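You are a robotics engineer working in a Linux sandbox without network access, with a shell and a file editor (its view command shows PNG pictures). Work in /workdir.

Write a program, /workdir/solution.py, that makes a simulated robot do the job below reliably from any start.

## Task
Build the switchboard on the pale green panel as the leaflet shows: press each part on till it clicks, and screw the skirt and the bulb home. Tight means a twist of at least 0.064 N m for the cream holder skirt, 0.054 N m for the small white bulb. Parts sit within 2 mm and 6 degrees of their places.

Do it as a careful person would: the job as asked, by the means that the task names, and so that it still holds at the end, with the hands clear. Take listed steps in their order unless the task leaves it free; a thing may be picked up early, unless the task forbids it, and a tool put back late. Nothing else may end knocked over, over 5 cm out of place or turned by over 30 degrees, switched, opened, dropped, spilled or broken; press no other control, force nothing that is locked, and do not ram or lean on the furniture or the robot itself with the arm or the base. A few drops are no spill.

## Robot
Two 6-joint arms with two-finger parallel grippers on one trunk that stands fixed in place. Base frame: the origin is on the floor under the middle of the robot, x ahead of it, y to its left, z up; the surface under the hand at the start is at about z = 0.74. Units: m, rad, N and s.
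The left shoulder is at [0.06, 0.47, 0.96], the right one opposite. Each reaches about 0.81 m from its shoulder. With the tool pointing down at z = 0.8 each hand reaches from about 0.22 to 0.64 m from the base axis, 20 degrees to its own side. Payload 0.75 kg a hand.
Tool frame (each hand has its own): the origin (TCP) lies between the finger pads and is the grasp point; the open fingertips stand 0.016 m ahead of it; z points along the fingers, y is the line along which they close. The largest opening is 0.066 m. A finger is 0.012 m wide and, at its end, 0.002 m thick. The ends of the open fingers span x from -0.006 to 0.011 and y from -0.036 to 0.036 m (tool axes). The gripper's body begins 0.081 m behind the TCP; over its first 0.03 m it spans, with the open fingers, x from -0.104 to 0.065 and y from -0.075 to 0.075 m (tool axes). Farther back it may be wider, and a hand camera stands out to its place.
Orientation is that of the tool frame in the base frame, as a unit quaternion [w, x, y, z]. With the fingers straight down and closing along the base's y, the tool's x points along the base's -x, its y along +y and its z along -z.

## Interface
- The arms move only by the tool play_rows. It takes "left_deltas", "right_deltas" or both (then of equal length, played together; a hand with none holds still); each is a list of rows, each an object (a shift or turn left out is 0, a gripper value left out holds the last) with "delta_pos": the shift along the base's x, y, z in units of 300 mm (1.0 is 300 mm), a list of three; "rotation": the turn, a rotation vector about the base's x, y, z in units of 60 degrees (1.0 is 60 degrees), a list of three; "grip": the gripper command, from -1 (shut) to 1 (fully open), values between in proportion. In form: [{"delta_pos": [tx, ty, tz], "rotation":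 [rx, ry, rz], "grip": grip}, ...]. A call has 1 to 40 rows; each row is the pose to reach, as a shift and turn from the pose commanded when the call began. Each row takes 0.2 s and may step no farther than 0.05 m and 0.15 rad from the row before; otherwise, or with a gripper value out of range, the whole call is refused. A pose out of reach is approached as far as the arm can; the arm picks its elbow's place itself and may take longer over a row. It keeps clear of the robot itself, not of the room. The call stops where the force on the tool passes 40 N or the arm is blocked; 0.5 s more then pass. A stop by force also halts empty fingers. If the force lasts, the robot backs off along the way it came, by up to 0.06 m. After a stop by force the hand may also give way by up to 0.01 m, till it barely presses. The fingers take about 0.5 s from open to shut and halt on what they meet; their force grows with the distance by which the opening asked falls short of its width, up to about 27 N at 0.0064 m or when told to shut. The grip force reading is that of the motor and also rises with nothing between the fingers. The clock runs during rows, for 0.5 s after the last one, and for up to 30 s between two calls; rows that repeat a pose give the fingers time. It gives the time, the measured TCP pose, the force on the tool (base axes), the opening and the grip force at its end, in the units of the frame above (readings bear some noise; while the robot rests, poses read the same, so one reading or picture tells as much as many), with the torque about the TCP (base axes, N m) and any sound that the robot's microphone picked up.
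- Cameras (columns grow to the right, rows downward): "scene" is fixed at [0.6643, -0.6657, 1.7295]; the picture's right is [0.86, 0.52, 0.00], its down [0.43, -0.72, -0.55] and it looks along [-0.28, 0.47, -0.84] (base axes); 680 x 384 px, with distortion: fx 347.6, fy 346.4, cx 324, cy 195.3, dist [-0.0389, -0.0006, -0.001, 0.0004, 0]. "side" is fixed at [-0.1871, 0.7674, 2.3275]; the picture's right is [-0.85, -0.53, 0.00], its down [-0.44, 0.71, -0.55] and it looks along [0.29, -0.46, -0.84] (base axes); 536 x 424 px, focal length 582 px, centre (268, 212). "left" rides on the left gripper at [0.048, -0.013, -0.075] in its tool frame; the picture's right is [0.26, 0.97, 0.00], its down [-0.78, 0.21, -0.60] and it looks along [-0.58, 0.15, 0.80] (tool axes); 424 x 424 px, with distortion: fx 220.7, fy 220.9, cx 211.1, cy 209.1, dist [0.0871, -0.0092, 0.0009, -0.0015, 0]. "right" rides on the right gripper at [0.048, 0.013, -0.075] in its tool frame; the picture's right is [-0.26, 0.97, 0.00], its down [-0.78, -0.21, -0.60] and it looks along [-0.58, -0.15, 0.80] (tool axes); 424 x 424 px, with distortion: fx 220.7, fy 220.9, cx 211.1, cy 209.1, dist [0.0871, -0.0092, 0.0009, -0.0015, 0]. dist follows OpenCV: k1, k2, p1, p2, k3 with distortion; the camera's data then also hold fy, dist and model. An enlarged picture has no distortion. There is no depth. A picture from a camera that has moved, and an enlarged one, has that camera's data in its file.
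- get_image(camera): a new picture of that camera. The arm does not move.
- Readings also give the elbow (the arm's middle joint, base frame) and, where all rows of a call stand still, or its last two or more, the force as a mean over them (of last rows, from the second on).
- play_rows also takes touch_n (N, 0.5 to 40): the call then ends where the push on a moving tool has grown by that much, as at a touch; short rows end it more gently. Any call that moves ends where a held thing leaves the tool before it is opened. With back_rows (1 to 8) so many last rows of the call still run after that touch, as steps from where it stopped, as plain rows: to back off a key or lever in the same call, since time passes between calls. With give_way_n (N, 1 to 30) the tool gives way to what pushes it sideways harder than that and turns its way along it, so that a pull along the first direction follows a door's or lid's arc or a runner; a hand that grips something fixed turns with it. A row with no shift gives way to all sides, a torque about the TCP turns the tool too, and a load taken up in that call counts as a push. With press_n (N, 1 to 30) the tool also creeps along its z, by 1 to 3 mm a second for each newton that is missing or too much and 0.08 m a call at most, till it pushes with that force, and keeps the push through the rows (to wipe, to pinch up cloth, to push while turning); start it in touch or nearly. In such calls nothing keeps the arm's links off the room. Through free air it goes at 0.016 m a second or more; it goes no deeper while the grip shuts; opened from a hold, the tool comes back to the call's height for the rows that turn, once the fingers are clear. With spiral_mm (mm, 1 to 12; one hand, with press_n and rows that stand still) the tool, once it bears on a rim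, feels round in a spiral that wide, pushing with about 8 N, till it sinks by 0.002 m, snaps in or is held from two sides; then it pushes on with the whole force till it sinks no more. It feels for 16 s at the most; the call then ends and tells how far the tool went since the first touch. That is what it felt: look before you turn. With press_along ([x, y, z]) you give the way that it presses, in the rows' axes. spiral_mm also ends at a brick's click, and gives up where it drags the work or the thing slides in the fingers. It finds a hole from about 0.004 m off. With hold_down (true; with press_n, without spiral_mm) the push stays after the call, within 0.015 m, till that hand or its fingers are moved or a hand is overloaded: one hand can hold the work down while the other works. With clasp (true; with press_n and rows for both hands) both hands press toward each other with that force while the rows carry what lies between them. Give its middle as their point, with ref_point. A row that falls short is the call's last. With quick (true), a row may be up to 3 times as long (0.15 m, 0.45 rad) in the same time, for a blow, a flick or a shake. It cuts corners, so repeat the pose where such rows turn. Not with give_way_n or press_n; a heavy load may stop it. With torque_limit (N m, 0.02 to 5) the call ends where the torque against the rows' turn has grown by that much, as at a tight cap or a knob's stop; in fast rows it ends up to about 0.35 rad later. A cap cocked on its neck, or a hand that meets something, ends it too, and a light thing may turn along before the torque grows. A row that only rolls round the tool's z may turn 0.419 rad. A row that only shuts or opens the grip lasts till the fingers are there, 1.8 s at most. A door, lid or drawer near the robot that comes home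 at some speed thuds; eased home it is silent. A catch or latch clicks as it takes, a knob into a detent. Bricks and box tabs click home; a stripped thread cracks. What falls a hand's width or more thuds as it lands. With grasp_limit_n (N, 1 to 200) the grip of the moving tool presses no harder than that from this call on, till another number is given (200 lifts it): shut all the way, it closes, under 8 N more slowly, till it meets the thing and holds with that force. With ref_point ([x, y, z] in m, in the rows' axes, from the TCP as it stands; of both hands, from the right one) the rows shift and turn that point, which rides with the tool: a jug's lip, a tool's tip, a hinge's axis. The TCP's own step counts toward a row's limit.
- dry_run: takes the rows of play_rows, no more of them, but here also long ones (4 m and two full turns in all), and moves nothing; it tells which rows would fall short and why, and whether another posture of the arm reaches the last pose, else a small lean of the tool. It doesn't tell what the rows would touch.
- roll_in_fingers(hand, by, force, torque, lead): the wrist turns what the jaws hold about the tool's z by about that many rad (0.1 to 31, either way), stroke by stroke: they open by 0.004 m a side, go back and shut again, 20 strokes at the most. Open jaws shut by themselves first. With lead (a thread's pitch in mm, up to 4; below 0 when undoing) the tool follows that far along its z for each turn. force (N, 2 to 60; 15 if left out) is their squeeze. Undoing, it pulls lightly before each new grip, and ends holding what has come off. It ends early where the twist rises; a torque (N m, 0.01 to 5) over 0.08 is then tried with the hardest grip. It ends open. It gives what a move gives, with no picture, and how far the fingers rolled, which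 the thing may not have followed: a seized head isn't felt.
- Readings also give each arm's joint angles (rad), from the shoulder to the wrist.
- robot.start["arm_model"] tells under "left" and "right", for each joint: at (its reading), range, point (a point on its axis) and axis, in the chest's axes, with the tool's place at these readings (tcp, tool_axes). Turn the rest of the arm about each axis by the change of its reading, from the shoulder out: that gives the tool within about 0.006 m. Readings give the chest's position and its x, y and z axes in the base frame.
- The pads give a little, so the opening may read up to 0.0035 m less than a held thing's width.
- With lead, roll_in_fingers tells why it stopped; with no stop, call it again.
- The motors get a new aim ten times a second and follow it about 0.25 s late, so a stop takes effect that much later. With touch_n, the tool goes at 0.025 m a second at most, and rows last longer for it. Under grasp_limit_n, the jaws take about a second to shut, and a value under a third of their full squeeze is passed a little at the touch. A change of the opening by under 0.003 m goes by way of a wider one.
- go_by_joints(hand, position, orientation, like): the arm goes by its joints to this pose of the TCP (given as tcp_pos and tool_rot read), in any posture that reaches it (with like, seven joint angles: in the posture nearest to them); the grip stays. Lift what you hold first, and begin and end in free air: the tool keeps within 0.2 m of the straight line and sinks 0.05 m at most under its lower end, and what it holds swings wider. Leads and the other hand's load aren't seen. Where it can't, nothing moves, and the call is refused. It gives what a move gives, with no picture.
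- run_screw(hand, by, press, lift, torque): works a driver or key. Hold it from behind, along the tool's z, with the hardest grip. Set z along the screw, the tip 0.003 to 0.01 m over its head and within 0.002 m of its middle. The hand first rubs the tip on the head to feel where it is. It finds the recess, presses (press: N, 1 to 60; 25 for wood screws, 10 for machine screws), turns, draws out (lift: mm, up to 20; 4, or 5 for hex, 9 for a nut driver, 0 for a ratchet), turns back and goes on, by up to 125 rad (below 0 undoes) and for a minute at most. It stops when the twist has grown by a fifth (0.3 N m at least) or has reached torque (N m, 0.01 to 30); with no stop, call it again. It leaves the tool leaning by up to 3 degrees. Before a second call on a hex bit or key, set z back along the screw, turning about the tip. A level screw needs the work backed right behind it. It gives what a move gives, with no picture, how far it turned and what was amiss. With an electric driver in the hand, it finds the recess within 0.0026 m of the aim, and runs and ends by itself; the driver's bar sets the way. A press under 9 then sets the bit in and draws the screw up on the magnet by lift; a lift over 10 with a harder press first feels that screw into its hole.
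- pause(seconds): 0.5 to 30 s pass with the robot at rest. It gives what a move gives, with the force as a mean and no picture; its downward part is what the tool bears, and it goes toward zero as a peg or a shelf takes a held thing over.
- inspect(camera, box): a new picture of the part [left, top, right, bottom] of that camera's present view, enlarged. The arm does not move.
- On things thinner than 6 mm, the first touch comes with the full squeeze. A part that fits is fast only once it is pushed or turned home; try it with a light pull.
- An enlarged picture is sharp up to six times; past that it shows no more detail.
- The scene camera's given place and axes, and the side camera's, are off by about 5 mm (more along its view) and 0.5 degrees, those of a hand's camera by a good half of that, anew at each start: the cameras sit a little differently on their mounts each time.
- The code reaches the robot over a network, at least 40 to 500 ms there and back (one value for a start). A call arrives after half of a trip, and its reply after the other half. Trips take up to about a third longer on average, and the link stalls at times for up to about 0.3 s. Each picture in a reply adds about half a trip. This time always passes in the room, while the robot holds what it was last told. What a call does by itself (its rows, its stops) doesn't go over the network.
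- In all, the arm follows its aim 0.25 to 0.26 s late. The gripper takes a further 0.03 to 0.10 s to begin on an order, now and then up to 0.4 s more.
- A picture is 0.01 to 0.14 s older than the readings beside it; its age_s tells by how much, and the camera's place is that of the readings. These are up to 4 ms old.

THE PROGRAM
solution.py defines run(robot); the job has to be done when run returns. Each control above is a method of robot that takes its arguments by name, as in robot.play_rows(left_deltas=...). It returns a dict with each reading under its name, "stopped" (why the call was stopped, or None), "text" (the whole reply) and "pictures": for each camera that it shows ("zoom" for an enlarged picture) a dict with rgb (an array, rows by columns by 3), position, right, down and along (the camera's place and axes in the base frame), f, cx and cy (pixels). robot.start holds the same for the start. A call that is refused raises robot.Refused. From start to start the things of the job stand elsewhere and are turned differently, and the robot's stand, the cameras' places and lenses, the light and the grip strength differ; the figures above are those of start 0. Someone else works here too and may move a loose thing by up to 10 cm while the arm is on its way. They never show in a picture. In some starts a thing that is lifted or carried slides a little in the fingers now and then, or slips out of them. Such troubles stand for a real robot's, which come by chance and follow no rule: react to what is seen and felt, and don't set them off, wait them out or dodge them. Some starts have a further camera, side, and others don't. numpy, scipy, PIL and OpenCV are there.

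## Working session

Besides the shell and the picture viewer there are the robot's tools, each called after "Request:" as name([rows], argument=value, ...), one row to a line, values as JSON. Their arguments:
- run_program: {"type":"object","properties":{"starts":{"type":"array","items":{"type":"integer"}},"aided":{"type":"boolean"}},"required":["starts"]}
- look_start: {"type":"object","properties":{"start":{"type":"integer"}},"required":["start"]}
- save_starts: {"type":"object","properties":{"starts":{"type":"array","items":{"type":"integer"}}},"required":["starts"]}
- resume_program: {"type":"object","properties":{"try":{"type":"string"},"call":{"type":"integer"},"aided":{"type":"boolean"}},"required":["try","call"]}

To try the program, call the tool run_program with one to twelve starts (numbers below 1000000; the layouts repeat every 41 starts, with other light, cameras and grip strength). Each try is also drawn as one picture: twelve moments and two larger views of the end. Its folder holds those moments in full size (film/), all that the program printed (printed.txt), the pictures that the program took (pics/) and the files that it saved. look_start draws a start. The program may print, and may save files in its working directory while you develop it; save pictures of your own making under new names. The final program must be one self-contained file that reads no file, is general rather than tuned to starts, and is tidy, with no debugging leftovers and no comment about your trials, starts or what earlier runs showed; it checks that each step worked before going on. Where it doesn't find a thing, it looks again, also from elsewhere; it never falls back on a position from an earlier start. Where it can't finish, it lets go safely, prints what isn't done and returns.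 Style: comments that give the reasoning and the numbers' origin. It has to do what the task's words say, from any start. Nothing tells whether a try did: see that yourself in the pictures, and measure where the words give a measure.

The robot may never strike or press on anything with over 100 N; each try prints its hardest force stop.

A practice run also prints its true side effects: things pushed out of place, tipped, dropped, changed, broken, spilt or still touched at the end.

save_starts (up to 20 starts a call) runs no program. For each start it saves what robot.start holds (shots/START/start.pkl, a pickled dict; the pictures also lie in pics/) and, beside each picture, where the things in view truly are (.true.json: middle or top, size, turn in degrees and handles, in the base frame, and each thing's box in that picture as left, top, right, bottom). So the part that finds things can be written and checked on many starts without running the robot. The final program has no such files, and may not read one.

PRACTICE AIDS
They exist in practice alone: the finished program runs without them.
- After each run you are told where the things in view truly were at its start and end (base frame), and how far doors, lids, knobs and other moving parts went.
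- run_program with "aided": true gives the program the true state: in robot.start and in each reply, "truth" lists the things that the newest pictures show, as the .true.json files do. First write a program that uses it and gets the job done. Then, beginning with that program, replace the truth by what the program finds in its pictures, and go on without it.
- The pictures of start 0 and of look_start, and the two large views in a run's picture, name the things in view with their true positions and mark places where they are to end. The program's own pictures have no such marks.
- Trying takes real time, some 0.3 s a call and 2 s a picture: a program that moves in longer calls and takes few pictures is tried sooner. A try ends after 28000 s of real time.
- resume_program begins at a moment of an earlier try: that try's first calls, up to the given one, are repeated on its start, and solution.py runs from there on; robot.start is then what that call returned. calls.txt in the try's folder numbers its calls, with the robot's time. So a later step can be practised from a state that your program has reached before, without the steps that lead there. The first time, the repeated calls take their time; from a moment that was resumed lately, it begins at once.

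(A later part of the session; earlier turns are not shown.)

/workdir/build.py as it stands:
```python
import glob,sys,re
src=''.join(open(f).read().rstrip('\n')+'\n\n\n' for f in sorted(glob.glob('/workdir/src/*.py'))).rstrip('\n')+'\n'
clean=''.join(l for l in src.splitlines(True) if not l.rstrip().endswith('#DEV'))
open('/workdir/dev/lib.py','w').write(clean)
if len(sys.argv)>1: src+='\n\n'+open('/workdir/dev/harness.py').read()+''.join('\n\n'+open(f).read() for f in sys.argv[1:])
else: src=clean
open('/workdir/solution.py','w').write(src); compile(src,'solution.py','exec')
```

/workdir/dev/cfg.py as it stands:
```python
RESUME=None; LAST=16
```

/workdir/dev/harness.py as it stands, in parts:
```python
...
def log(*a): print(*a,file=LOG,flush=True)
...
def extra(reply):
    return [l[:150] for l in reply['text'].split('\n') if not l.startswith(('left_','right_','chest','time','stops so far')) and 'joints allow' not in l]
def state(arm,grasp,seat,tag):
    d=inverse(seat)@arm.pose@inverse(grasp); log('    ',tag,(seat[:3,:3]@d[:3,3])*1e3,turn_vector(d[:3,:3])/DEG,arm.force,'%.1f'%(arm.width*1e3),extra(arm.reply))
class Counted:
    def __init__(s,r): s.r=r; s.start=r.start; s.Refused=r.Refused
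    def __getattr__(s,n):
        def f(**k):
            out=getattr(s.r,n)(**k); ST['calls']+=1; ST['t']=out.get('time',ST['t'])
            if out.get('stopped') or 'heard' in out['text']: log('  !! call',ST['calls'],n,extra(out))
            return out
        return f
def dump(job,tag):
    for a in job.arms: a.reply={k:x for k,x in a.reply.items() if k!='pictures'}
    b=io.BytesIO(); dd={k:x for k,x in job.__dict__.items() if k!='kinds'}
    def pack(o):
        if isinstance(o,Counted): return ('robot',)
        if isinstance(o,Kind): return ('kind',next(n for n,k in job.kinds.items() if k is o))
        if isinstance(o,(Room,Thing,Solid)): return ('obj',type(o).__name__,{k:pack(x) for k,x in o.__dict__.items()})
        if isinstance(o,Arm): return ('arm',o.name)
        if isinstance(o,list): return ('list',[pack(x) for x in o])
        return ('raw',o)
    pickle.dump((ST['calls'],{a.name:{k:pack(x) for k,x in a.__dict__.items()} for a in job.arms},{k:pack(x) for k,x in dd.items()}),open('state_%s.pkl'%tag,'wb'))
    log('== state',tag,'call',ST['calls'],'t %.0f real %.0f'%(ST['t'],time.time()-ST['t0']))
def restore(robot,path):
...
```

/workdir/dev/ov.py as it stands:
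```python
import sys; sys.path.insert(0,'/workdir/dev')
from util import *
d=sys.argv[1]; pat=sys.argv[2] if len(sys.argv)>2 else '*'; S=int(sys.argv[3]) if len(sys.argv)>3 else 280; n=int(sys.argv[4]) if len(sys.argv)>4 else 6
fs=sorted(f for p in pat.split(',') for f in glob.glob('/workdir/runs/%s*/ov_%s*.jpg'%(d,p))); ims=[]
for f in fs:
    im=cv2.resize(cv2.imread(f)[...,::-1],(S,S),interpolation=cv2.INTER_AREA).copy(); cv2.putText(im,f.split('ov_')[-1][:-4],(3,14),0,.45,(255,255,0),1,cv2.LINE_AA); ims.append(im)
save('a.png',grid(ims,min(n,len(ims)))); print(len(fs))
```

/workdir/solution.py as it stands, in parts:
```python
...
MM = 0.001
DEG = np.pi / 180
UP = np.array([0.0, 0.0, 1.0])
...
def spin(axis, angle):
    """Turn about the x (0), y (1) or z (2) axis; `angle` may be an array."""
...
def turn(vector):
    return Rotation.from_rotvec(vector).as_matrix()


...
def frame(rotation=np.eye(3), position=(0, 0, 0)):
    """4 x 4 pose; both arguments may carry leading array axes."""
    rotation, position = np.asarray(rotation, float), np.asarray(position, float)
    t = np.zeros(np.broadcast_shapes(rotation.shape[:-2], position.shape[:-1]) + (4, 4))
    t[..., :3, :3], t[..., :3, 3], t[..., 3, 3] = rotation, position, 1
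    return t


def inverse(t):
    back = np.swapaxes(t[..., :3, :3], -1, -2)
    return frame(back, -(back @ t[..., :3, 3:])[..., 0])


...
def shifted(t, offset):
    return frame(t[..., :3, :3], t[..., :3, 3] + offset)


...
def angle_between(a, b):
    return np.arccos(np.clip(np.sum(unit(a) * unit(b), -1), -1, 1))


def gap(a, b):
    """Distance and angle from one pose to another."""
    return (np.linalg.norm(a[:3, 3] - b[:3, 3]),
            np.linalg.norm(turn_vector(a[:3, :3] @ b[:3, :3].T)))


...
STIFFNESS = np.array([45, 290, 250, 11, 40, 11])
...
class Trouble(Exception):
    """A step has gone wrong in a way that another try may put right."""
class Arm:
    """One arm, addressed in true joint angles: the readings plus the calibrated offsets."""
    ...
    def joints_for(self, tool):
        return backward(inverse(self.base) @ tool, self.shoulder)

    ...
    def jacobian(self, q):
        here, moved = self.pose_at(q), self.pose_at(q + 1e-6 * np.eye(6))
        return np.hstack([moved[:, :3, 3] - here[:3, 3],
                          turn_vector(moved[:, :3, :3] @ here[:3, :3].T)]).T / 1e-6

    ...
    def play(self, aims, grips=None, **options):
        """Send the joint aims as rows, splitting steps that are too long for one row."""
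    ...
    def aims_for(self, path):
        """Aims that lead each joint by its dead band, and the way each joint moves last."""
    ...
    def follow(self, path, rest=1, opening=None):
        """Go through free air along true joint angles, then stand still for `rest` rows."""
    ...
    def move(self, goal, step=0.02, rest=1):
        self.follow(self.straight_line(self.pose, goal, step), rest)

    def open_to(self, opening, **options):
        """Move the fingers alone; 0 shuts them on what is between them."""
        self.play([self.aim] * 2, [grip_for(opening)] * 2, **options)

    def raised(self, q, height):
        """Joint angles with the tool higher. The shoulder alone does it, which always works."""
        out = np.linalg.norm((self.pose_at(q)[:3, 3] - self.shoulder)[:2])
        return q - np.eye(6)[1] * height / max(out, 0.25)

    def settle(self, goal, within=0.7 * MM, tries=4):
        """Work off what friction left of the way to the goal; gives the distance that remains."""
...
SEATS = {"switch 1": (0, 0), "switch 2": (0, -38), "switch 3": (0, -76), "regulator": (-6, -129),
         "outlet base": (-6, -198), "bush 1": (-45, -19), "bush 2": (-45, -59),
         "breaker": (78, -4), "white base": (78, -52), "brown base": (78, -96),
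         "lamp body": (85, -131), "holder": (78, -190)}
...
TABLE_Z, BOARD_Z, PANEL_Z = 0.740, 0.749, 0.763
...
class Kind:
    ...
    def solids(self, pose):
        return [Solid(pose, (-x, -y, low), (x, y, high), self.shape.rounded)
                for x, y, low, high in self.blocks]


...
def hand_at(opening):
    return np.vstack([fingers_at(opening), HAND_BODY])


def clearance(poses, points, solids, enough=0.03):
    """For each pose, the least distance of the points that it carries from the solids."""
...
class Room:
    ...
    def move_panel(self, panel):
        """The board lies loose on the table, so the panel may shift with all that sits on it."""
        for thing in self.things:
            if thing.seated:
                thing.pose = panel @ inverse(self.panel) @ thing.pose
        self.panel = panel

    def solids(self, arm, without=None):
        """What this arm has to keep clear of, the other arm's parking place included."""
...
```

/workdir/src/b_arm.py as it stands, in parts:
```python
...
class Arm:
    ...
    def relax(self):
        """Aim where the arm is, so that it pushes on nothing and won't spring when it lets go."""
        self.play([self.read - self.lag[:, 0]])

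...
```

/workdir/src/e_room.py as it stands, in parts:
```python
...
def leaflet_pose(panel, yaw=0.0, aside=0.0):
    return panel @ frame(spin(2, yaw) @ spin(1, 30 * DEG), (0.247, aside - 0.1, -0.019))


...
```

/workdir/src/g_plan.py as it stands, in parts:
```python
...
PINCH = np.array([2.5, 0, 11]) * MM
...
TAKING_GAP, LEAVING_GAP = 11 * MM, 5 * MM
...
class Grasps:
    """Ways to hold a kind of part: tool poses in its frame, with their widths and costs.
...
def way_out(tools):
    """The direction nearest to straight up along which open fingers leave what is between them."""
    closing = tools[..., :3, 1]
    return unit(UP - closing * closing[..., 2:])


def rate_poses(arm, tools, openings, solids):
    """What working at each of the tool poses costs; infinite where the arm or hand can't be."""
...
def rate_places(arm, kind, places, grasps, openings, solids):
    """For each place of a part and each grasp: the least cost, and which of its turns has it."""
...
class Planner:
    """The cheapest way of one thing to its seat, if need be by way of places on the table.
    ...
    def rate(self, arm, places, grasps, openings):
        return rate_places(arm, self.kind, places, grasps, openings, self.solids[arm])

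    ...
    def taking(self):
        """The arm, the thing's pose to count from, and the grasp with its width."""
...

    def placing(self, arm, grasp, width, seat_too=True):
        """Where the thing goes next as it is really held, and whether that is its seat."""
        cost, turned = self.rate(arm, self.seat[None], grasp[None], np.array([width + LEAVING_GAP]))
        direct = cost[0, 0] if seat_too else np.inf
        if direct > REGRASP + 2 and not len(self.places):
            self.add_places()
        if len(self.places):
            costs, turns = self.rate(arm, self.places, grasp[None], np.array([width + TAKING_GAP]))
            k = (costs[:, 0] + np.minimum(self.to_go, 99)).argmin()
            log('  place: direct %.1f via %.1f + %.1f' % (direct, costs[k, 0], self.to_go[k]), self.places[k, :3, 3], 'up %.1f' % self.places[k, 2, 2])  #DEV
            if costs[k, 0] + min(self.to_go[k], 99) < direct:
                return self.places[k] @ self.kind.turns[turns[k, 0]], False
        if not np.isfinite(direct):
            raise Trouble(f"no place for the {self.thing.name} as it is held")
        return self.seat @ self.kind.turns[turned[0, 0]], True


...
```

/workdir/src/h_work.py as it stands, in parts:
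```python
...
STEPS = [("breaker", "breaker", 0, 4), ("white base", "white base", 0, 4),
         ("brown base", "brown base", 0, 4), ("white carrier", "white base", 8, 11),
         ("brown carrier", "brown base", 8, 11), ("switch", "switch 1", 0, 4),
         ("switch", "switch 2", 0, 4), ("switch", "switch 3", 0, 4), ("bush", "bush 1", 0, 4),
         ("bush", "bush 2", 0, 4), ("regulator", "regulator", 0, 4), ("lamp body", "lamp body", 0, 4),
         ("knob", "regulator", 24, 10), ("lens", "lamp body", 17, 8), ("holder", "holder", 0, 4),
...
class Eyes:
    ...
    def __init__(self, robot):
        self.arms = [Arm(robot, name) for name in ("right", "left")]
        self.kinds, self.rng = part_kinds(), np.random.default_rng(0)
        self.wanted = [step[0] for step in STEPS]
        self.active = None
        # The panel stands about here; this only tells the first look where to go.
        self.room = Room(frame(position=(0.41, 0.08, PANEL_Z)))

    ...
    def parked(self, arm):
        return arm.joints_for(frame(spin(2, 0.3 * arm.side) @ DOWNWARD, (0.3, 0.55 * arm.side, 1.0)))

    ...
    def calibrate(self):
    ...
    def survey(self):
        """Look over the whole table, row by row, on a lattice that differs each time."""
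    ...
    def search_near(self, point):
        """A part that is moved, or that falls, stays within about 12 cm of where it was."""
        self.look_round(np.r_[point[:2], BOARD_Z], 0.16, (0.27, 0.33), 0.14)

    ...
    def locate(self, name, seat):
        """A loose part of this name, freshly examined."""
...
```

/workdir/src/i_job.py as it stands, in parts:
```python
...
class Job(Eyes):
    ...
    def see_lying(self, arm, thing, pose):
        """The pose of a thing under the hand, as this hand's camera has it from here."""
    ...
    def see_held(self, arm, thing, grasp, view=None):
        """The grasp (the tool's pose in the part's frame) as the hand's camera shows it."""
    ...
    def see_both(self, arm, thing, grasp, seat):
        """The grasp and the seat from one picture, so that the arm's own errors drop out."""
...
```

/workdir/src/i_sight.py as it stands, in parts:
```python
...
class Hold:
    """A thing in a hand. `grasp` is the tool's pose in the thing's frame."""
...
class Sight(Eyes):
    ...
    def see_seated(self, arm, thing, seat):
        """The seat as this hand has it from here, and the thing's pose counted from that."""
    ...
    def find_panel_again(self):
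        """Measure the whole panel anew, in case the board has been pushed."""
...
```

```bash
cd /workdir; rm src/i_job.py; cat > src/j_hands.py <<'E'
# ---------------------------------------------------------------------------------------------
# Handling the parts
# ---------------------------------------------------------------------------------------------

# Grip forces in N: one that closes slowly on a seated part, and the value that lifts the limit.
GENTLE, HARDEST = 7, 200


class Hands(Sight):
    """Takes parts, sets them down and presses them on."""

    hold = None
    # How many catches should be holding by now.
    due = 0

    @property
    def loose_catches(self):
        return self.due - sum(arm.snaps - arm.pops for arm in self.arms)

    def hover_over(self, arm, tool, way, least, points, solids):
        """The lowest pose along a way from the tool's that leaves room to arrive from aside."""
        poses = shifted(tool, (least + np.array([0, 0.012, 0.025, 0.04]))[:, None] * way)
        room = clearance(poses, points, solids, 12 * MM) - (arm.room(arm.joints_for(poses)) < 0)
        return poses[room.argmax()]

    def come_over(self, arm, tool, opening):
        hover = self.hover_over(arm, tool, way_out(tool), 30 * MM, hand_at(opening), self.room.solids(arm))
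        self.travel(arm, arm.joints_for(hover), opening)

    def come_down(self, arm, tool):
        arm.move(shifted(tool, 18 * MM * way_out(tool)), 0.008)
        arm.move(tool, 0.006)
        left = arm.settle(tool, 1 * MM)
        log('  at', (arm.pose - tool)[:3, 3] * 1e3, arm.force)  #DEV
        if left > 4 * MM:
            raise Trouble("the fingers have met something")

    def let_go(self, arm, opening):
        arm.open_to(opening, grasp_limit_n=HARDEST)
        self.hold = None
        arm.move(shifted(arm.pose, 30 * MM * way_out(arm.pose)), 0.008)

    def take(self, arm, thing, pose, grasp, width):
        self.come_over(arm, pose @ grasp, width + TAKING_GAP)
        thing.pose = self.see_lying(arm, thing, pose)
        self.come_down(arm, thing.pose @ grasp)
        arm.open_to(0)
        self.hold = hold = Hold(arm, thing, inverse(thing.pose) @ arm.pose, width)
        if hold.firm:
            arm.move(shifted(arm.pose, 25 * MM * UP), 0.01)
        if not hold.firm:
            raise Trouble(f"the {thing.name} is not in the fingers")
        self.see_held(hold)

    def bring(self, hold, goal, height):
        """Carry the thing to at least this height over its goal."""
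        arm = hold.arm
        hover = self.hover_over(arm, goal @ hold.grasp, UP, height, np.vstack([hand_at(arm.width), hold.spots]),
                                self.room.solids(arm, hold.thing))
        self.travel(arm, arm.joints_for(hover), hold=hold)
        if not hold.firm:
            raise Trouble(f"the {hold.thing.name} has left the fingers")

    def check_grasp(self, hold, goal, planned):
        """A part that has slid on the way may need the hand where it can't be."""
        distance, angle = gap(hold.grasp, planned)
        if distance > 2.5 * MM or angle > 4 * DEG:
            cost = rate_poses(hold.arm, (goal @ hold.grasp)[None], np.array([hold.width + LEAVING_GAP]),
                              self.room.solids(hold.arm, hold.thing))
            if not np.isfinite(cost[0]):
                raise Trouble(f"the {hold.thing.name} has slid in the fingers")

    def set_down(self, hold, place):
        arm, planned = hold.arm, hold.grasp
        self.bring(hold, place, 20 * MM)
        # A part that can't be made out in the fingers is put down as it was last seen.
        if hold.failures < 3:
            self.see_held(hold)
            self.check_grasp(hold, place, planned)
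        tool = place @ hold.grasp
        arm.move(shifted(tool, 6 * MM * UP), 0.008)
        # Aiming 1.5 mm too low makes sure of the touch, at a force of 2 to 3 N.
        arm.move(shifted(tool, -1.5 * MM * UP), 0.003)
        log('  down', (arm.pose - tool)[:3, 3] * 1e3, arm.force)  #DEV
        hold.thing.pose = place
        self.let_go(arm, hold.width + TAKING_GAP)

    def line_up(self, hold, seat, depth):
        """Bring the thing to 3 mm above the seat's mouth; gives the seat as it is seen there."""
        arm, planned = hold.arm, hold.grasp
        self.bring(hold, seat, depth + 16 * MM)
        seen = self.see_both(hold, seat)
        for _ in range(3):
            self.check_grasp(hold, seat, planned)
            before = seen @ hold.grasp
            mouth = shifted(before, (depth + 4 * MM) * UP)
            arm.move(mouth, 0.006)
            arm.settle(mouth)
            seen = self.see_both(hold, seat)
            if gap(before, seen @ hold.grasp)[0] < 1.5 * MM:
                break
        # Half of what was seen is put down to the arm's errors, half to the board having slid.
        self.room.move_panel(seen @ inverse(seat), seat[:3, 3], 0.5)
        arm.settle(shifted(seen @ hold.grasp, (depth + 3 * MM) * UP))
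        state(arm, hold.grasp, seen, 'mouth')  #DEV
        return seen

    def press(self, arm):
        """Push straight down, harder and harder, till all catches hold."""
        # The servos are springs: these aims press with each force in turn.
        slack, give = arm.aim, arm.jacobian(arm.q)[:3].T @ -UP / STIFFNESS
        z = arm.pose[2, 3]  #DEV
        for force in (4, 8, 12, 16, 20):
            if self.loose_catches <= 0 or arm.play([slack + force * give]):
                break
            log('     F%d dz %.1f' % (force, (arm.pose[2, 3] - z) * 1e3), arm.force)  #DEV
        arm.relax()

    def press_on(self, hold, seat, depth):
        """Slide the part into its seat and press till it clicks."""
        arm, seat = hold.arm, self.line_up(hold, seat, depth)
        snaps = arm.snaps
        try:
            arm.move(seat @ hold.grasp, 0.002, 0)
            state(arm, hold.grasp, seat, 'in')  #DEV
            self.press(arm)
            state(arm, hold.grasp, seat, 'relaxed')  #DEV
        finally:
            # Once it has clicked it must not be lifted again: the panel would come with it.
            hold.thing.seated = arm.snaps > snaps
        if not hold.thing.seated:
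            raise Trouble(f"the {hold.thing.name} did not click")

    def press_again(self, thing):
        """Take hold of a part in its seat, gently so as not to jolt it, and press it home."""
        grasps, choices = Grasps(thing.kind), []
        openings = grasps.widths + LEAVING_GAP + 2 * MM
        for arm in self.arms:
            costs, turns = rate_places(arm, thing.kind, thing.pose[None], grasps.poses, openings,
                                       self.room.solids(arm, thing))
            k = (costs[0] + grasps.costs).argmin()
            choices.append((costs[0, k] + grasps.costs[k] + (arm is not self.active), arm,
                            thing.kind.turns[turns[0, k]] @ grasps.poses[k], openings[k]))
        cost, arm, grasp, opening = min(choices, key=lambda choice: choice[0])
        if np.isfinite(cost):
            self.come_over(arm, thing.pose @ grasp, opening)
            seat, astray = self.see_seated(arm, thing, thing.pose)
            self.come_down(arm, shifted(seat @ grasp, max(astray[2, 3], 0) * UP))
            arm.open_to(0, grasp_limit_n=GENTLE)
            arm.open_to(0, grasp_limit_n=HARDEST)
            self.press(arm)
            self.let_go(arm, opening)
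E
cat > src/k_screw.py <<'E'
# ---------------------------------------------------------------------------------------------
# Screwing
# ---------------------------------------------------------------------------------------------

# For each threaded part: its pitch, and how far above home the thread begins to bite.
THREADS = {"skirt": (2.5 * MM, 5 * MM), "bulb": (3.6 * MM, 9 * MM)}
# A stroke ends once the twist has grown by this much (N m), well over the 0.064 that is asked.
TIGHT = 0.1
# At this grip (N) the fingers slip at about twice that twist, long before a thread strips.
TWISTING_GRIP = 16
NOTCH = 15 * DEG


class Screwing(Hands):
    """Turns a part about its own axis, so the hand may lean as far as its reach needs."""

    def set_on(self, hold, seat, depth):
        """Lower the part onto the start of its thread."""
        arm, travel = hold.arm, THREADS[hold.thing.name][1]
        seat = self.line_up(hold, seat, depth)
        # Aiming 3 mm too low presses with about 4 N.
        arm.move(shifted(seat @ hold.grasp, (travel - 3 * MM) * UP), 0.002)
        state(arm, hold.grasp, seat, 'on')  #DEV
        if (hold.pose - seat)[2, 3] > travel + 4 * MM:
            raise Trouble(f"the {hold.thing.name} does not go down onto its thread")
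        hold.thing.seated = True
        arm.relax()

    def plan_strokes(self, thing, seat):
        """The arm, the grasp at which a stroke begins, its width, and the stroke's angle."""
        grasps, best = Grasps(thing.kind), (np.inf,)
        held = thing.kind.turns[::-1, None] @ grasps.poses
        openings = np.tile(grasps.widths + TAKING_GAP, len(held))
        for arm in self.arms:
            costs = rate_poses(arm, (seat @ held).reshape(-1, 4, 4), openings, self.room.solids(arm, thing))
            costs = worst = costs.reshape(held.shape[:2]) + grasps.costs
            q = arm.joints_for(seat @ held)
            # From one notch to the next no joint may have to swing round.
            costs = np.where(np.abs(q - np.roll(q, 1, 0)).max(-1) < 3 * NOTCH, costs, np.inf)
            for notches in range(1, 17):
                worst = np.maximum(worst, np.roll(costs, -notches, 0))
                first, k = np.unravel_index(worst.argmin(), worst.shape)
                best = min(best, (worst[first, k] + 30 / notches, arm, held[first, k], grasps.widths[k],
                                  notches * NOTCH), key=lambda choice: choice[0])
        if not np.isfinite(best[0]):
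            raise Trouble(f"no hand can turn the {thing.name}")
        log('  strokes', best[1].name, 'cost %.1f lean %.0f angle %.0f' % (best[0], angle_between(best[2][:3, 2], -UP) / DEG, best[4] / DEG))  #DEV
        return best[1:]

    def stroke(self, arm, thing, seat, height, grasp, width, angle):
        """Grip the part and turn it clockwise (back, for an angle below 0).

        Gives the angle by which the hand turned, and whether the twist stopped it.
        """
        pitch = THREADS[thing.name][0]
        angles = np.linspace(0, angle, int(round(2 * abs(angle) / NOTCH)) + 1)
        poses = seat @ frame(spin(2, -angles)) @ grasp
        arm.settle(shifted(poses[0], height * UP), 1 * MM)
        arm.open_to(0, grasp_limit_n=TWISTING_GRIP)
        hold, start = Hold(arm, thing, grasp, width), arm.pose
        if not hold.firm:
            raise Trouble(f"the fingers miss the {thing.name}")
        # The hand follows the thread, 2 mm ahead of it so that it presses with about 3 N.
        heights = np.maximum(height - pitch * angles / (2 * np.pi), 0) - 2 * MM
        aims, _ = arm.aims_for(arm.joints_for(shifted(poses, heights[:, None] * UP))[1:])
        stopped = arm.play(aims, torque_limit=TIGHT)
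        turned = np.abs(angles[np.argmin([gap(arm.pose, pose)[1] for pose in poses])])
        log('   stroke h %.1f turned %.0f dz %.1f tw %.2f w %.1f' % (height * 1e3, turned / DEG, (arm.pose - start)[2, 3] * 1e3, arm.torque @ arm.pose[:3, 2], arm.width * 1e3), arm.torque, arm.force, stopped)  #DEV
        if stopped and "torque" not in stopped:
            raise Trouble(stopped)
        arm.open_to(width + TAKING_GAP)
        return turned, bool(stopped)

    def screw_home(self, thing, home):
        """Turn till the part is down and the twist has stopped two strokes running."""
        arm, grasp, width, angle = self.plan_strokes(thing, home)
        opening, stops = width + TAKING_GAP, 0
        self.come_over(arm, thing.pose @ grasp, opening)
        seat, astray = self.see_seated(arm, thing, home)
        self.come_down(arm, shifted(seat @ grasp, astray[2, 3] * UP))
        # Four turns are half as many again as the longer thread has.
        for _ in range(int(8 * np.pi / angle) + 3):
            turned, stopped = self.stroke(arm, thing, seat, astray[2, 3], grasp, width, angle)
            height = max(astray[2, 3] - THREADS[thing.name][0] * turned / (2 * np.pi), 0)
            back = np.linspace(turned, 0, int(2 * turned / NOTCH) + 2)
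            arm.follow(arm.joints_for(shifted(seat @ frame(spin(2, -back)) @ grasp, height * UP)))
            thing.pose = shifted(home, height * UP)
            seat, astray = self.see_seated(arm, thing, home)
            stops = stops + 1 if stopped else 0
            if stops >= 2 and astray[2, 3] < 2 * MM:
                thing.pose = home
                return self.let_go(arm, opening)
        raise Trouble(f"the {thing.name} does not come home")
E
cat > src/l_job.py <<'E'
# ---------------------------------------------------------------------------------------------
# The job
# ---------------------------------------------------------------------------------------------

class Job(Screwing):
    """Works through the leaflet's steps, and picks itself up after trouble."""

    def seat_pose(self, step):
        return self.room.panel @ frame(position=np.r_[SEATS[step[1]], step[2]] * MM)

    def persist(self, action, tries):
        """Repeat an action till it tells that it is done, recovering from what goes wrong."""
        trouble = None
        for _ in range(tries):
            try:
                if trouble:
                    self.recover()
                trouble = None
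                if action():
                    return
            except (Trouble, self.robot.Refused) as error:
                trouble = error
                log('  TROUBLE', error, where())  #DEV
        raise Trouble(trouble or "it does not come to an end")

    def recover(self):
        """Get clear, and find out how things stand: in the hand, or else under it."""
        arm, hold = self.active, self.hold
        if hold and hold.firm and not hold.thing.seated:
            hold.failures += 1
            arm.follow([arm.raised(arm.q, 15 * MM)] if arm.pose[2, 3] < PANEL_Z + 0.12 else [arm.q])
            if hold.failures < 3:
                self.see_held(hold)
            return
        point = arm.pose[:3, 3] + PINCH[2] * arm.pose[:3, 2]
        if point[2] < PANEL_Z + 0.09:
            arm.relax()
            self.let_go(arm, arm.width + LEAVING_GAP * (arm.grip == -1))
        self.hold = None
        if hold and not hold.thing.seated:
            self.room.things.remove(hold.thing)
        self.find_panel_again()
        self.search_near(point)

    def advance(self, step):
        """One grasp's worth of a step; tells whether the part is now in its seat."""
        if not self.part:
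            if not self.hold:
                thing = self.locate(step[0], self.seat_pose(step))
                self.planner = Planner(self.arms, self.room, thing, self.seat_pose(step), self.rng)
                arm, pose, grasp, width = self.planner.taking()
                self.take(arm, thing, pose, grasp, width)
            hold = self.hold
            # After two failures with one grasp, the part is put down and taken afresh.
            goal, is_seat = self.planner.placing(hold, self.seat_pose(step), hold.failures < 2)
            if not is_seat:
                return self.set_down(hold, goal)
            try:
                (self.set_on if step[0] in THREADS else self.press_on)(hold, goal, step[3] * MM)
            finally:
                if hold.thing.seated:
                    self.part = hold.thing
                    self.part.pose = shifted(self.seat_pose(step), THREADS.get(step[0], (0, 0))[1] * UP)
            self.let_go(hold.arm, hold.width + LEAVING_GAP)
        return True

    def secure(self, step):
        """Screw the part home or see that it sits; press again where a catch has let go."""
        if step[0] in THREADS:
            self.screw_home(self.part, self.seat_pose(step))
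        else:
            self.see_seated(self.active, self.part, self.part.pose)  #DEV
        return True

    def mend(self):
        """Press on this part and then on its neighbours till every catch holds again."""
        tops = [thing for thing in self.room.things if thing.seated and not any(
            other.seated and np.linalg.norm((other.pose - thing.pose)[:2, 3]) < 5 * MM
            and other.pose[2, 3] > thing.pose[2, 3] for other in self.room.things)]
        tops.sort(key=lambda thing: np.linalg.norm((thing.pose - self.part.pose)[:2, 3]))
        for thing in tops[:1] + tops[:4]:
            if self.loose_catches > 0:
                log('  MEND', self.loose_catches, thing.name)  #DEV
                self.press_again(thing)
        return True

    def do_step(self, step):
        self.part = None
        self.due += step[0] not in THREADS
        self.persist(lambda: self.advance(step), 16)
        self.wanted.remove(step[0])
        self.persist(lambda: self.secure(step), 4)
        self.persist(self.mend, 3)
        if self.loose_catches:
            log('  UNBALANCED', self.loose_catches)  #DEV
            self.due -= self.loose_catches
E
python3 - <<'E'
def sub(path, old, new):
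    s=open(path).read(); assert s.count(old)==1,(path,old,s.count(old)); open(path,'w').write(s.replace(old,new))
sub('/workdir/src/g_plan.py','''    def placing(self, arm, grasp, width, seat_too=True):
        """Where the thing goes next as it is really held, and whether that is its seat."""
        cost, turned = self.rate(arm, self.seat[None], grasp[None], np.array([width + LEAVING_GAP]))
''','''    def placing(self, hold, seat, seat_too):
        """Where the thing goes next as it is really held, and whether that is its seat."""
        arm, grasp, width = hold.arm, hold.grasp, hold.width
        cost, turned = self.rate(arm, seat[None], grasp[None], np.array([width + LEAVING_GAP]))
''')
sub('/workdir/src/g_plan.py','return self.seat @ self.kind.turns[turned[0, 0]], True','return seat @ self.kind.turns[turned[0, 0]], True')
sub('/workdir/src/h_work.py','''        self.arms = [Arm(robot, name) for name in ("right", "left")]
''','''        self.robot, self.arms = robot, [Arm(robot, name) for name in ("right", "left")]
''')
sub('/workdir/dev/harness.py',"""log('  !! call',ST['calls'],n,extra(out))""","""log('  !! call',ST['calls'],where(),extra(out))""")
sub('/workdir/dev/harness.py',"""class Counted:""","""def where():
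    tb=sys.exc_info()[2]; fr=traceback.extract_tb(tb) if tb else traceback.extract_stack()
    return '>'.join(f.name for f in fr if f.filename.endswith('solution.py') and f.name not in('run','persist','<lambda>','do_step','f','where','play','follow','advance'))
class Counted:""")
sub('/workdir/dev/harness.py',"if k!='kinds'}","if k not in('kinds','planner','part','hold')}")
E
cat > dev/m_job.py <<'E'
def run(robot):
    robot=Counted(robot)
    try:
        if RESUME: job=restore(robot,'/workdir/runs/'+RESUME)
        else:
            job=Job(robot); job.calibrate(); dump(job,'cal'); job.survey()
        for k,step in list(enumerate(STEPS))[len(STEPS)-len(job.wanted):LAST]:
            dump(job,'%02d'%k); log('=====',step); job.do_step(step)
        dump(job,'end'); job.travel(job.active,job.parked(job.active)); print('DONE')
    except Exception as e:
        log(traceback.format_exc()); print('FAILED',repr(e)[:100])
    log('cpu %.0f real %.0f'%(time.process_time(),time.time()-ST['t0']))
E
echo "RESUME=None; LAST=19" > dev/cfg.py; python3 build.py dev/cfg.py dev/m_job.py; python3 -m pyflakes solution.py 2>&1 | head; grep -n "stopped" runs/012_start0/log.txt runs/011_start0/log.txt | head -5
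```

```text
python3.13: No module named pyflakes
runs/012_start0/log.txt:21:F24 [ 1.28 -1.75  0.22] [-1.78  1.52 -0.6 ] [-13.5  14.7  -1.7] 42.8 ['stops so far: 1, the hardest at 40 N', 'stopped in row 1 (left hand): the force on the tool passed its limit at 40 N (the readings are from after the stop); the commanded pose is now the measured one']grep: runs/011_start0/log.txt: No such file or directory
```

```bash
cd /workdir; cat > dev/m_screw2.py <<'E'
def run(robot):
    global TIGHT,TWISTING_GRIP,rate_poses
    robot=Counted(robot); job=restore(robot,'/workdir/runs/013_start0/state_end.pkl'); job.robot=robot
    for a in job.arms: a.snaps=a.pops=0
    job.room.leaflet=leaflet_pose(job.room.panel,-1.5*DEG,-.03); job.room.leaflet_doubt=np.zeros(3)
    ps=job.plan_strokes; rp=rate_poses
    def lean(*a):
        global rate_poses
        rate_poses=lambda arm,tools,*r: rp(arm,tools,*r)+np.where(tools[:,2,2]<-.88,np.inf,0)
        try: return ps(*a)
        finally: rate_poses=rp
    job.plan_strokes=lean
    try:
      for k in (16,17,18):
        step=STEPS[k]; log('=====',step); job.do_step(step); dump_=ST['calls']; log('calls',dump_)
        if k!=17:
            t=job.part; home=job.seat_pose(step); arm,grasp,w,ang=ps(t,home); job.come_over(arm,home@grasp,w+TAKING_GAP); seat,_=job.see_seated(arm,t,home); job.come_down(arm,seat@grasp)
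            for g,lim in ((8,5),(16,5),(16,.2),(200,.2),(200,5)):
                TWISTING_GRIP,TIGHT=g,lim; log(' test',g,lim); turned,st=job.stroke(arm,t,seat,0,grasp,w,60*DEG)
                arm.follow(arm.joints_for(seat@frame(spin(2,-np.linspace(turned,0,9)))@grasp)); log('   free',arm.torque@arm.pose[:3,2])
            TWISTING_GRIP,TIGHT=16,.1; job.see_seated(arm,t,home); job.let_go(arm,w+TAKING_GAP)
    except Exception: log(traceback.format_exc())
E
python3 build.py dev/m_screw2.py
```

```text
(no output)
```

Request:
resume_program(try="013_start0", call=715)

```text
start 0: the program ran to its end; ended at 1892 s after 300 calls; force stops 0; side effects: none; picture: runs/016_start0/film.png
truly, at the start (base frame, m): black circuit breaker middle [0.453, 0.325, 0.761], turned 171.0 degrees; white fuse base middle [0.517, 0.093, 0.758], turned 111.0 degrees; white fuse carrier middle [0.558, 0.234, 0.762], turned 137.0 degrees; brown fuse base middle [0.626, 0.149, 0.755], turned 118.0 degrees; brown fuse carrier middle [0.521, 0.173, 0.762], turned 170.0 degrees; cream light switch middle [0.618, -0.129, 0.758], turned 110.0 degrees; cream light switch middle [0.323, 0.069, 0.761], turned -112.0 degrees; cream light switch middle [0.43, 0.037, 0.761], turned 161.0 degrees; rubber cable bush middle [0.292, 0.309, 0.748], turned 177.0 degrees; rubber cable bush middle [0.385, 0.263, 0.748], turned 73.0 degrees; pilot lamp body middle [0.637, 0.074, 0.752], turned -161.0 degrees; red lamp lens middle [0.42, 0.266, 0.748], turned -18.0 degrees; grey fan regulator middle [0.301, -0.304, 0.763], turned -82.0 degrees; black regulator knob middle [0.497, -0.379, 0.757], turned -52.0 degrees; outlet contact base middle [0.369, -0.514, 0.759], turned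 -109.0 degrees; white outlet cover middle [0.498, -0.55, 0.755], turned -111.0 degrees
truly, at the end (base frame, m): black circuit breaker middle [0.489, -0.074, 0.785], turned 89.0 degrees; white fuse base middle [0.489, -0.122, 0.773], turned 90.0 degrees; white fuse carrier middle [0.49, -0.122, 0.784], turned 90.0 degrees; brown fuse base middle [0.489, -0.166, 0.773], turned -90.0 degrees; brown fuse carrier middle [0.487, -0.166, 0.79], turned -90.0 degrees; cream light switch middle [0.411, -0.108, 0.775], turned 91.0 degrees; cream light switch middle [0.411, -0.146, 0.775], turned 90.0 degrees; cream light switch middle [0.411, -0.07, 0.775], turned 91.0 degrees; rubber cable bush middle [0.366, -0.129, 0.772], turned -76.0 degrees; rubber cable bush middle [0.366, -0.089, 0.772], turned -86.0 degrees; pilot lamp body middle [0.499, -0.199, 0.775], turned -36.0 degrees; red lamp lens middle [0.509, -0.191, 0.779], turned -108.0 degrees; grey fan regulator middle [0.405, -0.199, 0.78], turned -90.0 degrees; black regulator knob middle [0.405, -0.199, 0.795], turned -2.0 degrees; outlet contact base middle [0.405, -0.268, 0.773], turned 90.0 degrees; white outlet cover middle [0.405, -0.268, 0.782], turned -89.0 degrees
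```

```bash
cd /workdir; cut -c1-230 runs/016_start0/log.txt | grep -v -E "_see|_held|_lying|_panel"
```

```text
===== ('skirt', 'holder', 15, 23)
  plan right total 0.1 take 0.1 pinch [0.  0.  9.5] lean in part 8 1.0 w 44
  at [0.02 0.11 0.76] [-18.2  -9.1   2.2]
     mouth [-0.3  -0.46 25.53] [-0.22  0.11  0.05] [-5.3 -3.2 -3.1] 43.6 []
     on [0.42 0.22 5.52] [-0.19 -0.03 -0.05] [3.5 1.4 8.8] 43.6 []
  strokes right cost 5.4 lean 30 angle 105
    010_seated share 0.81 [-0.37  0.33  6.84] [0.08 0.4  0.05]
  at [ 0.04 -0.11 -0.29] [-5.7 -4.6  4.3]
   stroke h 6.8 turned 105 dz -0.8 tw 0.00 w 44.7 [ 0.02 -0.23  0.11] [-23.  -14.6   7.5] None
    012_seated share 0.74 [-0.19  0.09  5.73] [0.23 0.15 0.01]
   stroke h 5.7 turned 105 dz -0.7 tw -0.13 w 44.2 [ 0.14 -0.07  0.15] [-26.2 -16.2   8. ] None
    014_seated share 0.73 [-0.2   0.2   5.07] [0.17 0.07 0.06]
   stroke h 5.1 turned 105 dz -1.7 tw -0.01 w 44.0 [ 0.08 -0.16  0.07] [-25.9 -16.5   9.6] None
    016_seated share 0.74 [-0.27  0.28  4.45] [ 0.25 -0.04  0.11]
   stroke h 4.5 turned 105 dz -1.3 tw -0.09 w 43.9 [ 0.18 -0.16  0.14] [-23.5 -14.    6.7] None
    018_seated share 0.74 [-0.24  0.2   3.68] [0.18 0.03 0.15]
   stroke h 3.7 turned 105 dz -1.3 tw -0.07 w 43.2 [ 0.08 -0.17  0.15] [-25.5 -16.    9.6] None
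    020_seated share 0.73 [-0.33  0.3   3.04] [ 0.06 -0.03  0.  ]
   stroke h 3.0 turned 105 dz -0.6 tw -0.00 w 43.3 [ 0.08 -0.25  0.11] [-26.6 -16.3   9.5] None
    022_seated share 0.70 [-0.11  0.18  2.21] [0.26 0.08 0.14]
   stroke h 2.2 turned 105 dz -1.3 tw -0.03 w 44.1 [ 0.07 -0.25  0.14] [-26.7 -15.1   8.3] None
    024_seated share 0.72 [-0.24  0.07  1.49] [-0.07  0.27 -0.07]
  !! call 794 secure>screw_home>stroke ['stopped in row 14 (right hand): the torque grew by the amount asked; the commanded pose is now the measured one']
   stroke h 1.5 turned 105 dz -0.6 tw 0.03 w 43.2 [ 0.06  0.17 -0.14] [17.5 11.7  2.5] stopped in row 14 (right hand): the torque grew by the amount asked; the commanded pose is now the measured one
    026_seated share 0.67 [-0.05  0.16  1.35] [ 0.17  0.01 -0.02]
   stroke h 1.3 turned 105 dz -0.0 tw -0.19 w 43.6 [0.14 0.08 0.14] [-19.4 -11.2   9.7] None
    028_seated share 0.70 [-0.33  0.05  1.36] [-0.1   0.27  0.21]
   stroke h 1.4 turned 105 dz -0.7 tw -0.26 w 43.4 [0.19 0.05 0.22] [-24.3 -12.8   9.6] None
  !! call 807 secure>screw_home ['heard: snap']
    030_seated share 0.66 [-0.24  0.13  1.33] [0.1  0.2  0.08]
  !! call 814 secure>screw_home>stroke ['stopped in row 3 (right hand): the torque grew by the amount asked; the commanded pose is now the measured one']
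   stroke h 1.3 turned 7 dz -0.1 tw 0.17 w 43.9 [-0.06  0.07 -0.24] [8.5 6.7 2.1] stopped in row 3 (right hand): the torque grew by the amount asked; the commanded pose is now the measured one
    032_seated share 0.66 [-0.25  0.11  1.35] [0.03 0.13 0.14]
  !! call 821 secure>screw_home>stroke ['stopped in row 3 (right hand): the torque grew by the amount asked; the commanded pose is now the measured one']
   stroke h 1.4 turned 7 dz -0.6 tw 0.16 w 43.8 [-0.19  0.1  -0.31] [8.9 6.2 1.6] stopped in row 3 (right hand): the torque grew by the amount asked; the commanded pose is now the measured one
    034_seated share 0.62 [-0.43  0.24  1.34] [0.05 0.3  0.08]
  UNBALANCED -1
calls 826
  strokes right cost 1.9 lean 0 angle 240
    036_seated share 0.63 [ 0.11 -0.14  1.6 ] [-0.46  0.04  0.17]
  at [0.88 0.31 0.21] [2.5 3.1 4. ]
 test 8 5
  !! call 832 stroke ['heard: pop']
   stroke h 0.0 turned 60 dz 0.3 tw -0.21 w 45.1 [-0.02 -0.28  0.21] [-15.9 -11.1   2.8] None
   free -0.0011746924727566138
 test 16 5
   stroke h 0.0 turned 60 dz 0.5 tw -0.14 w 43.7 [ 0.07 -0.14  0.14] [-15.3  -8.3   7.7] None
   free -0.0414155837806501
 test 16 0.2
   stroke h 0.0 turned 60 dz -0.1 tw -0.17 w 43.8 [ 0.12 -0.3   0.17] [-17.2  -9.2   5.8] None
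   free 0.018997401745215598
 test 200 0.2
   stroke h 0.0 turned 60 dz 0.4 tw -0.01 w 44.2 [-0.22  0.31  0.01] [-4.2 -2.2  7.2] None
   free 0.008939321209393579
 test 200 5
   stroke h 0.0 turned 60 dz -0.3 tw -0.05 w 44.2 [ 0.09 -0.34  0.05] [-14.8  -8.6   5.1] None
   free 0.00879908204580218
    038_seated share 0.65 [ 0.18 -0.18  1.77] [-0.37  0.2   0.08]
===== ('cover', 'outlet base', 13, 7)
  plan right total 0.6 take 0.2 pinch [0.  0.  8.5] lean in part 0 0.0 w 44
  at [ 0.55 -0.31  0.28] [ 4.5 -2.2  5.1]
     mouth [-0.63  0.05 10.48] [-0.06  0.44  0.24] [-11.3  -8.2   1.1] 43.3 []
     in [-0.12  1.36  3.37] [0.02 0.31 0.1 ] [-1.9 -1.9 10. ] 43.3 []
  !! call 874 press_on>press ['heard: snap, pop']
     F4 dz -3.1 [-2.5 -2.7  7.8]
     F8 dz -3.2 [ 0.3 -2.1  9.7]
     F12 dz -3.3 [ 4.7  0.8 12.9]
     F16 dz -3.5 [ 7.2  2.9 16.8]
     F20 dz -3.6 [13.3  4.5 21.3]
     relaxed [-0.1   0.47 -0.15] [-0.    0.08  0.07] [-3.7 -3.6  0.1] 43.3 []
    048_seated share 0.74 [-0.11  0.86  0.14] [ 0.26 -0.04  0.4 ]
  MEND 2 cover
    050_seated share 0.80 [0.32 0.39 1.1 ] [-0.03  0.22  0.41]
  at [-1.47  3.21  0.49] [-9.1 -5.3  2.4]
  !! call 892 mend>press_again>open_to ['heard: snap, pop']
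     F4 dz -0.0 [1.  0.5 7.1]
     F8 dz -0.2 [-5.1 -3.1  8.1]
  !! call 895 mend>press_again>press ['heard: snap']
     F12 dz -0.2 [-0.4 -0.9 13.9]
     F16 dz -0.2 [-2.1 -2.9 17.5]
     F20 dz -0.2 [-2.6 -2.6 19.3]
  MEND 1 cover
    052_seated share 0.81 [-0.01  0.23  0.86] [ 0.01 -0.06  0.82]
  at [-0.52  0.2  -0.5 ] [-0.8  0.9  2.8]
     F4 dz -0.1 [ 8.5  5.5 10.6]
     F8 dz -0.1 [ 3.3  2.9 13. ]
     F12 dz -0.1 [ 2.7  2.7 15.5]
     F16 dz -0.1 [ 2.4  2.7 16.4]
     F20 dz -0.1 [ 5.5  4.4 19.9]
  MEND 1 knob
    054_seated share 0.64 [-0.35  0.85  0.54] [ 0.75  2.06 -0.01]
  at [-0.6   0.62 -0.51] [-10.   -8.8   2. ]
  !! call 926 mend>press_again>open_to ['heard: snap']
calls 929
===== ('bulb', 'holder', 18.5, 20)
  plan right total 8.7 take 0.1 pinch [ 0.   0.  50.5] lean in part 90 1.0 w 45
  at [-0.69 -0.44 -0.22] [-7.7 -2.2  5.5]
  place: direct inf via 0.1 + 8.5 [ 0.44 -0.37  0.76] up 0.2
  down [ 0.27 -0.6  -0.61] [-13.4  -1.8   5.5]
  plan right total 1.5 take 0.8 pinch [ 0.   0.  50.5] lean in part 38 1.0 w 45
  at [-0.3  -0.3  -0.46] [-2.5 -0.5 -5.7]
     mouth [ 0.08 -0.3  22.72] [ 0.28 -0.01  0.08] [17.6 14.7 -4.1] 42.5 []
     on [-0.86  0.03  9.95] [ 0.51  0.07 -0.06] [2.7 3.1 9.2] 42.5 []
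  strokes right cost 4.6 lean 30 angle 240
    069_seated share 0.63 [ 1.11  0.02 10.25] [ 0.38 -1.24 -0.05]
  at [ 0.09  0.31 -0.21] [7.4 4.2 5.4]
  !! call 978 secure>screw_home>stroke ['stopped in row 7 (right hand): the torque grew by the amount asked; the commanded pose is now the measured one']
   stroke h 10.2 turned 45 dz 3.7 tw 0.02 w 42.3 [ 0.1  -0.26 -0.17] [-20.9  -7.1  -0.4] stopped in row 7 (right hand): the torque grew by the amount asked; the commanded pose is now the measured one
    071_seated share 0.69 [ 1.13 -0.11 10.25] [ 0.44 -0.17  0.22]
   stroke h 10.2 turned 240 dz 3.2 tw -0.27 w 43.1 [-0.06 -0.01  0.3 ] [-15.6 -13.7   9.3] None
    073_again share 0.51 [ 0.24 -0.08  0.13]
  strokes right cost 4.6 lean 30 angle 240
    077_again share 0.51 [-0.31 -0.03  0.16]
  strokes right cost 4.6 lean 30 angle 240
    081_again share 0.51 [0.18 0.23 0.05]
  strokes right cost 4.6 lean 30 angle 240
Traceback (most recent call last):
  File "solution.py", line 2178, in run
    step=STEPS[k]; log('=====',step); job.do_step(step); dump_=ST['calls']; log('calls',dump_)
                                      ~~~~~~~~~~~^^^^^^
  File "solution.py", line 2101, in do_step
    self.persist(lambda: self.secure(step), 4)
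    ~~~~~~~~~~~~^^^^^^^^^^^^^^^^^^^^^^^^^^^^^^
  File "solution.py", line 2033, in persist
    raise Trouble(trouble or "it does not come to an end")
<run_path>.Trouble: the seat is not to be made out
```

```bash
cd /workdir; grep -E "TROUBLE|07[0-9]_|08[0-9]_" runs/016_start0/log.txt | cut -c1-200; python3 dev/ov.py 016 '009,010,033,034,048,068,069,072,073,076' 330 5
```

```text
    070_panel share 0.51 [-0.88  0.    0.87] [-0.48 -1.02 -0.31]
    071_seated share 0.69 [ 1.13 -0.11 10.25] [ 0.44 -0.17  0.22]
    072_panel share 0.16 [0.33 0.1  0.08] [ 0.05 -0.06  0.45]
  TROUBLE the seat is not to be made out secure>screw_home>see_seated>see_panel
    073_again share 0.51 [ 0.24 -0.08  0.13]
    074_see 
    075_see
    076_panel share 0.25 [-0.34 -0.06 -0.13] [ 0.25  0.08 -0.6 ]
  TROUBLE the seat is not to be made out secure>screw_home>see_seated>see_panel
    077_again share 0.51 [-0.31 -0.03  0.16]
    078_see 
    079_see
    080_panel share 0.24 [-0.62  0.23  0.25] [ 0.29 -0.22 -0.6 ]
  TROUBLE the seat is not to be made out secure>screw_home>see_seated>see_panel
    081_again share 0.51 [0.18 0.23 0.05]
    082_see 
    083_see
    084_panel share 0.28 [-0.21 -0.32 -0.01] [ 0.41  0.48 -0.55]
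  TROUBLE the seat is not to be made out secure>screw_home>see_seated>see_panel
10
```

View /workdir/view/a.png

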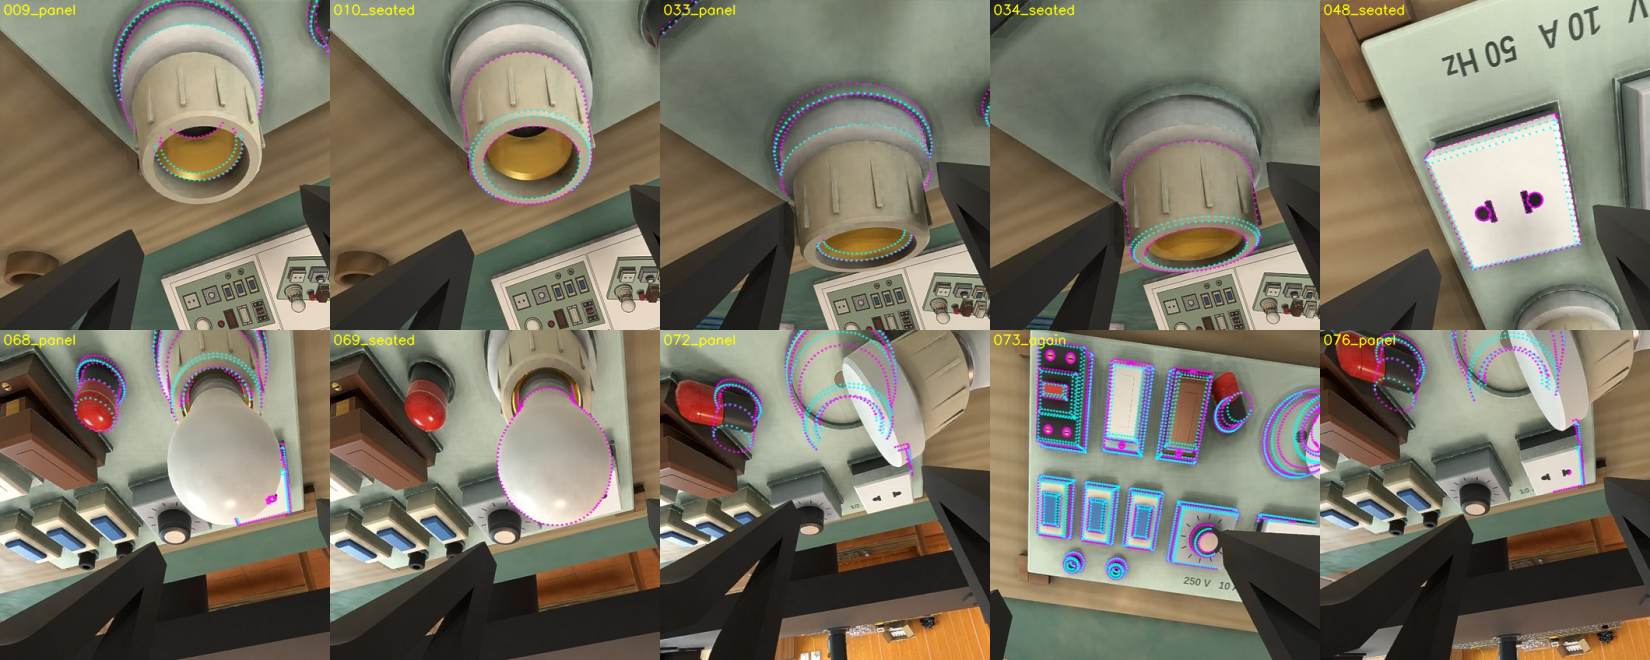

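```bash
cd /workdir
python3 - <<'E'
import pickle,json
d=pickle.load(open('/workdir/runs/009_start20/data.pkl','rb')); print(d['truth'][:2])
E
cat dev/shapes0.py | grep NAMES; grep -n truth dev/m_data.py | head; python3 dev/ov.py 013 '*panel' 200 8 >/dev/null; ls runs/013_start0/ov_*panel* | tr '\n' ' ' | sed 's/runs.013_start0.ov_//g'
```

```text
[{'name': 'black circuit breaker', 'centre': [0.538, 0.234, 0.77], 'size': [0.032, 0.06, 0.043], 'yaw': 137.0, 'tilt': 0, 'foot_top_z': [0.749, 0.792]}, {'name': 'white fuse base', 'centre': [0.37, 0.238, 0.758], 'size': [0.027, 0.054, 0.019], 'yaw': -149.0, 'tilt': 0, 'foot_top_z': [0.749, 0.768]}]
NAMES={'black circuit breaker':'breaker','white fuse base':'white base','brown fuse base':'brown base','white fuse carrier':'white carrier','brown fuse carrier':'brown carrier','cream light switch':'switch','rubber cable bush':'bush','pilot lamp body':'lamp body','red lamp lens':'lens','grey fan regulator':'regulator','black regulator knob':'knob','outlet contact base':'outlet base','white outlet cover':'cover'}
27:    A,park,P,rng=setup(robot); out=dict(P=P,survey=[],close=[],truth=robot.start['truth'],mount={h:a.mount for h,a in A.items()})
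36:        for t in sorted(robot.start['truth'],key=lambda t:t['centre'][1]):
012_panel.jpg 014_panel.jpg 016_panel.jpg 027_panel.jpg 029_panel.jpg 040_panel.jpg 042_panel.jpg 053_panel.jpg 055_panel.jpg 066_panel.jpg 068_panel.jpg 074_panel.jpg 076_panel.jpg 082_panel.jpg 084_panel.jpg 090_panel.jpg 092_panel.jpg 098_panel.jpg 100_panel.jpg 111_panel.jpg 113_panel.jpg 119_panel.jpg 121_panel.jpg 132_panel.jpg 134_panel.jpg 140_panel.jpg 142_panel.jpg 153_panel.jpg 155_panel.jpg 161_panel.jpg 163_panel.jpg 169_panel.jpg 171_panel.jpg 173_panel.jpg 
```

```bash
cd /workdir; python3 dev/ov.py 013 '084,092,121,132,134,142,153,163' 380 4
```

```text
8
```

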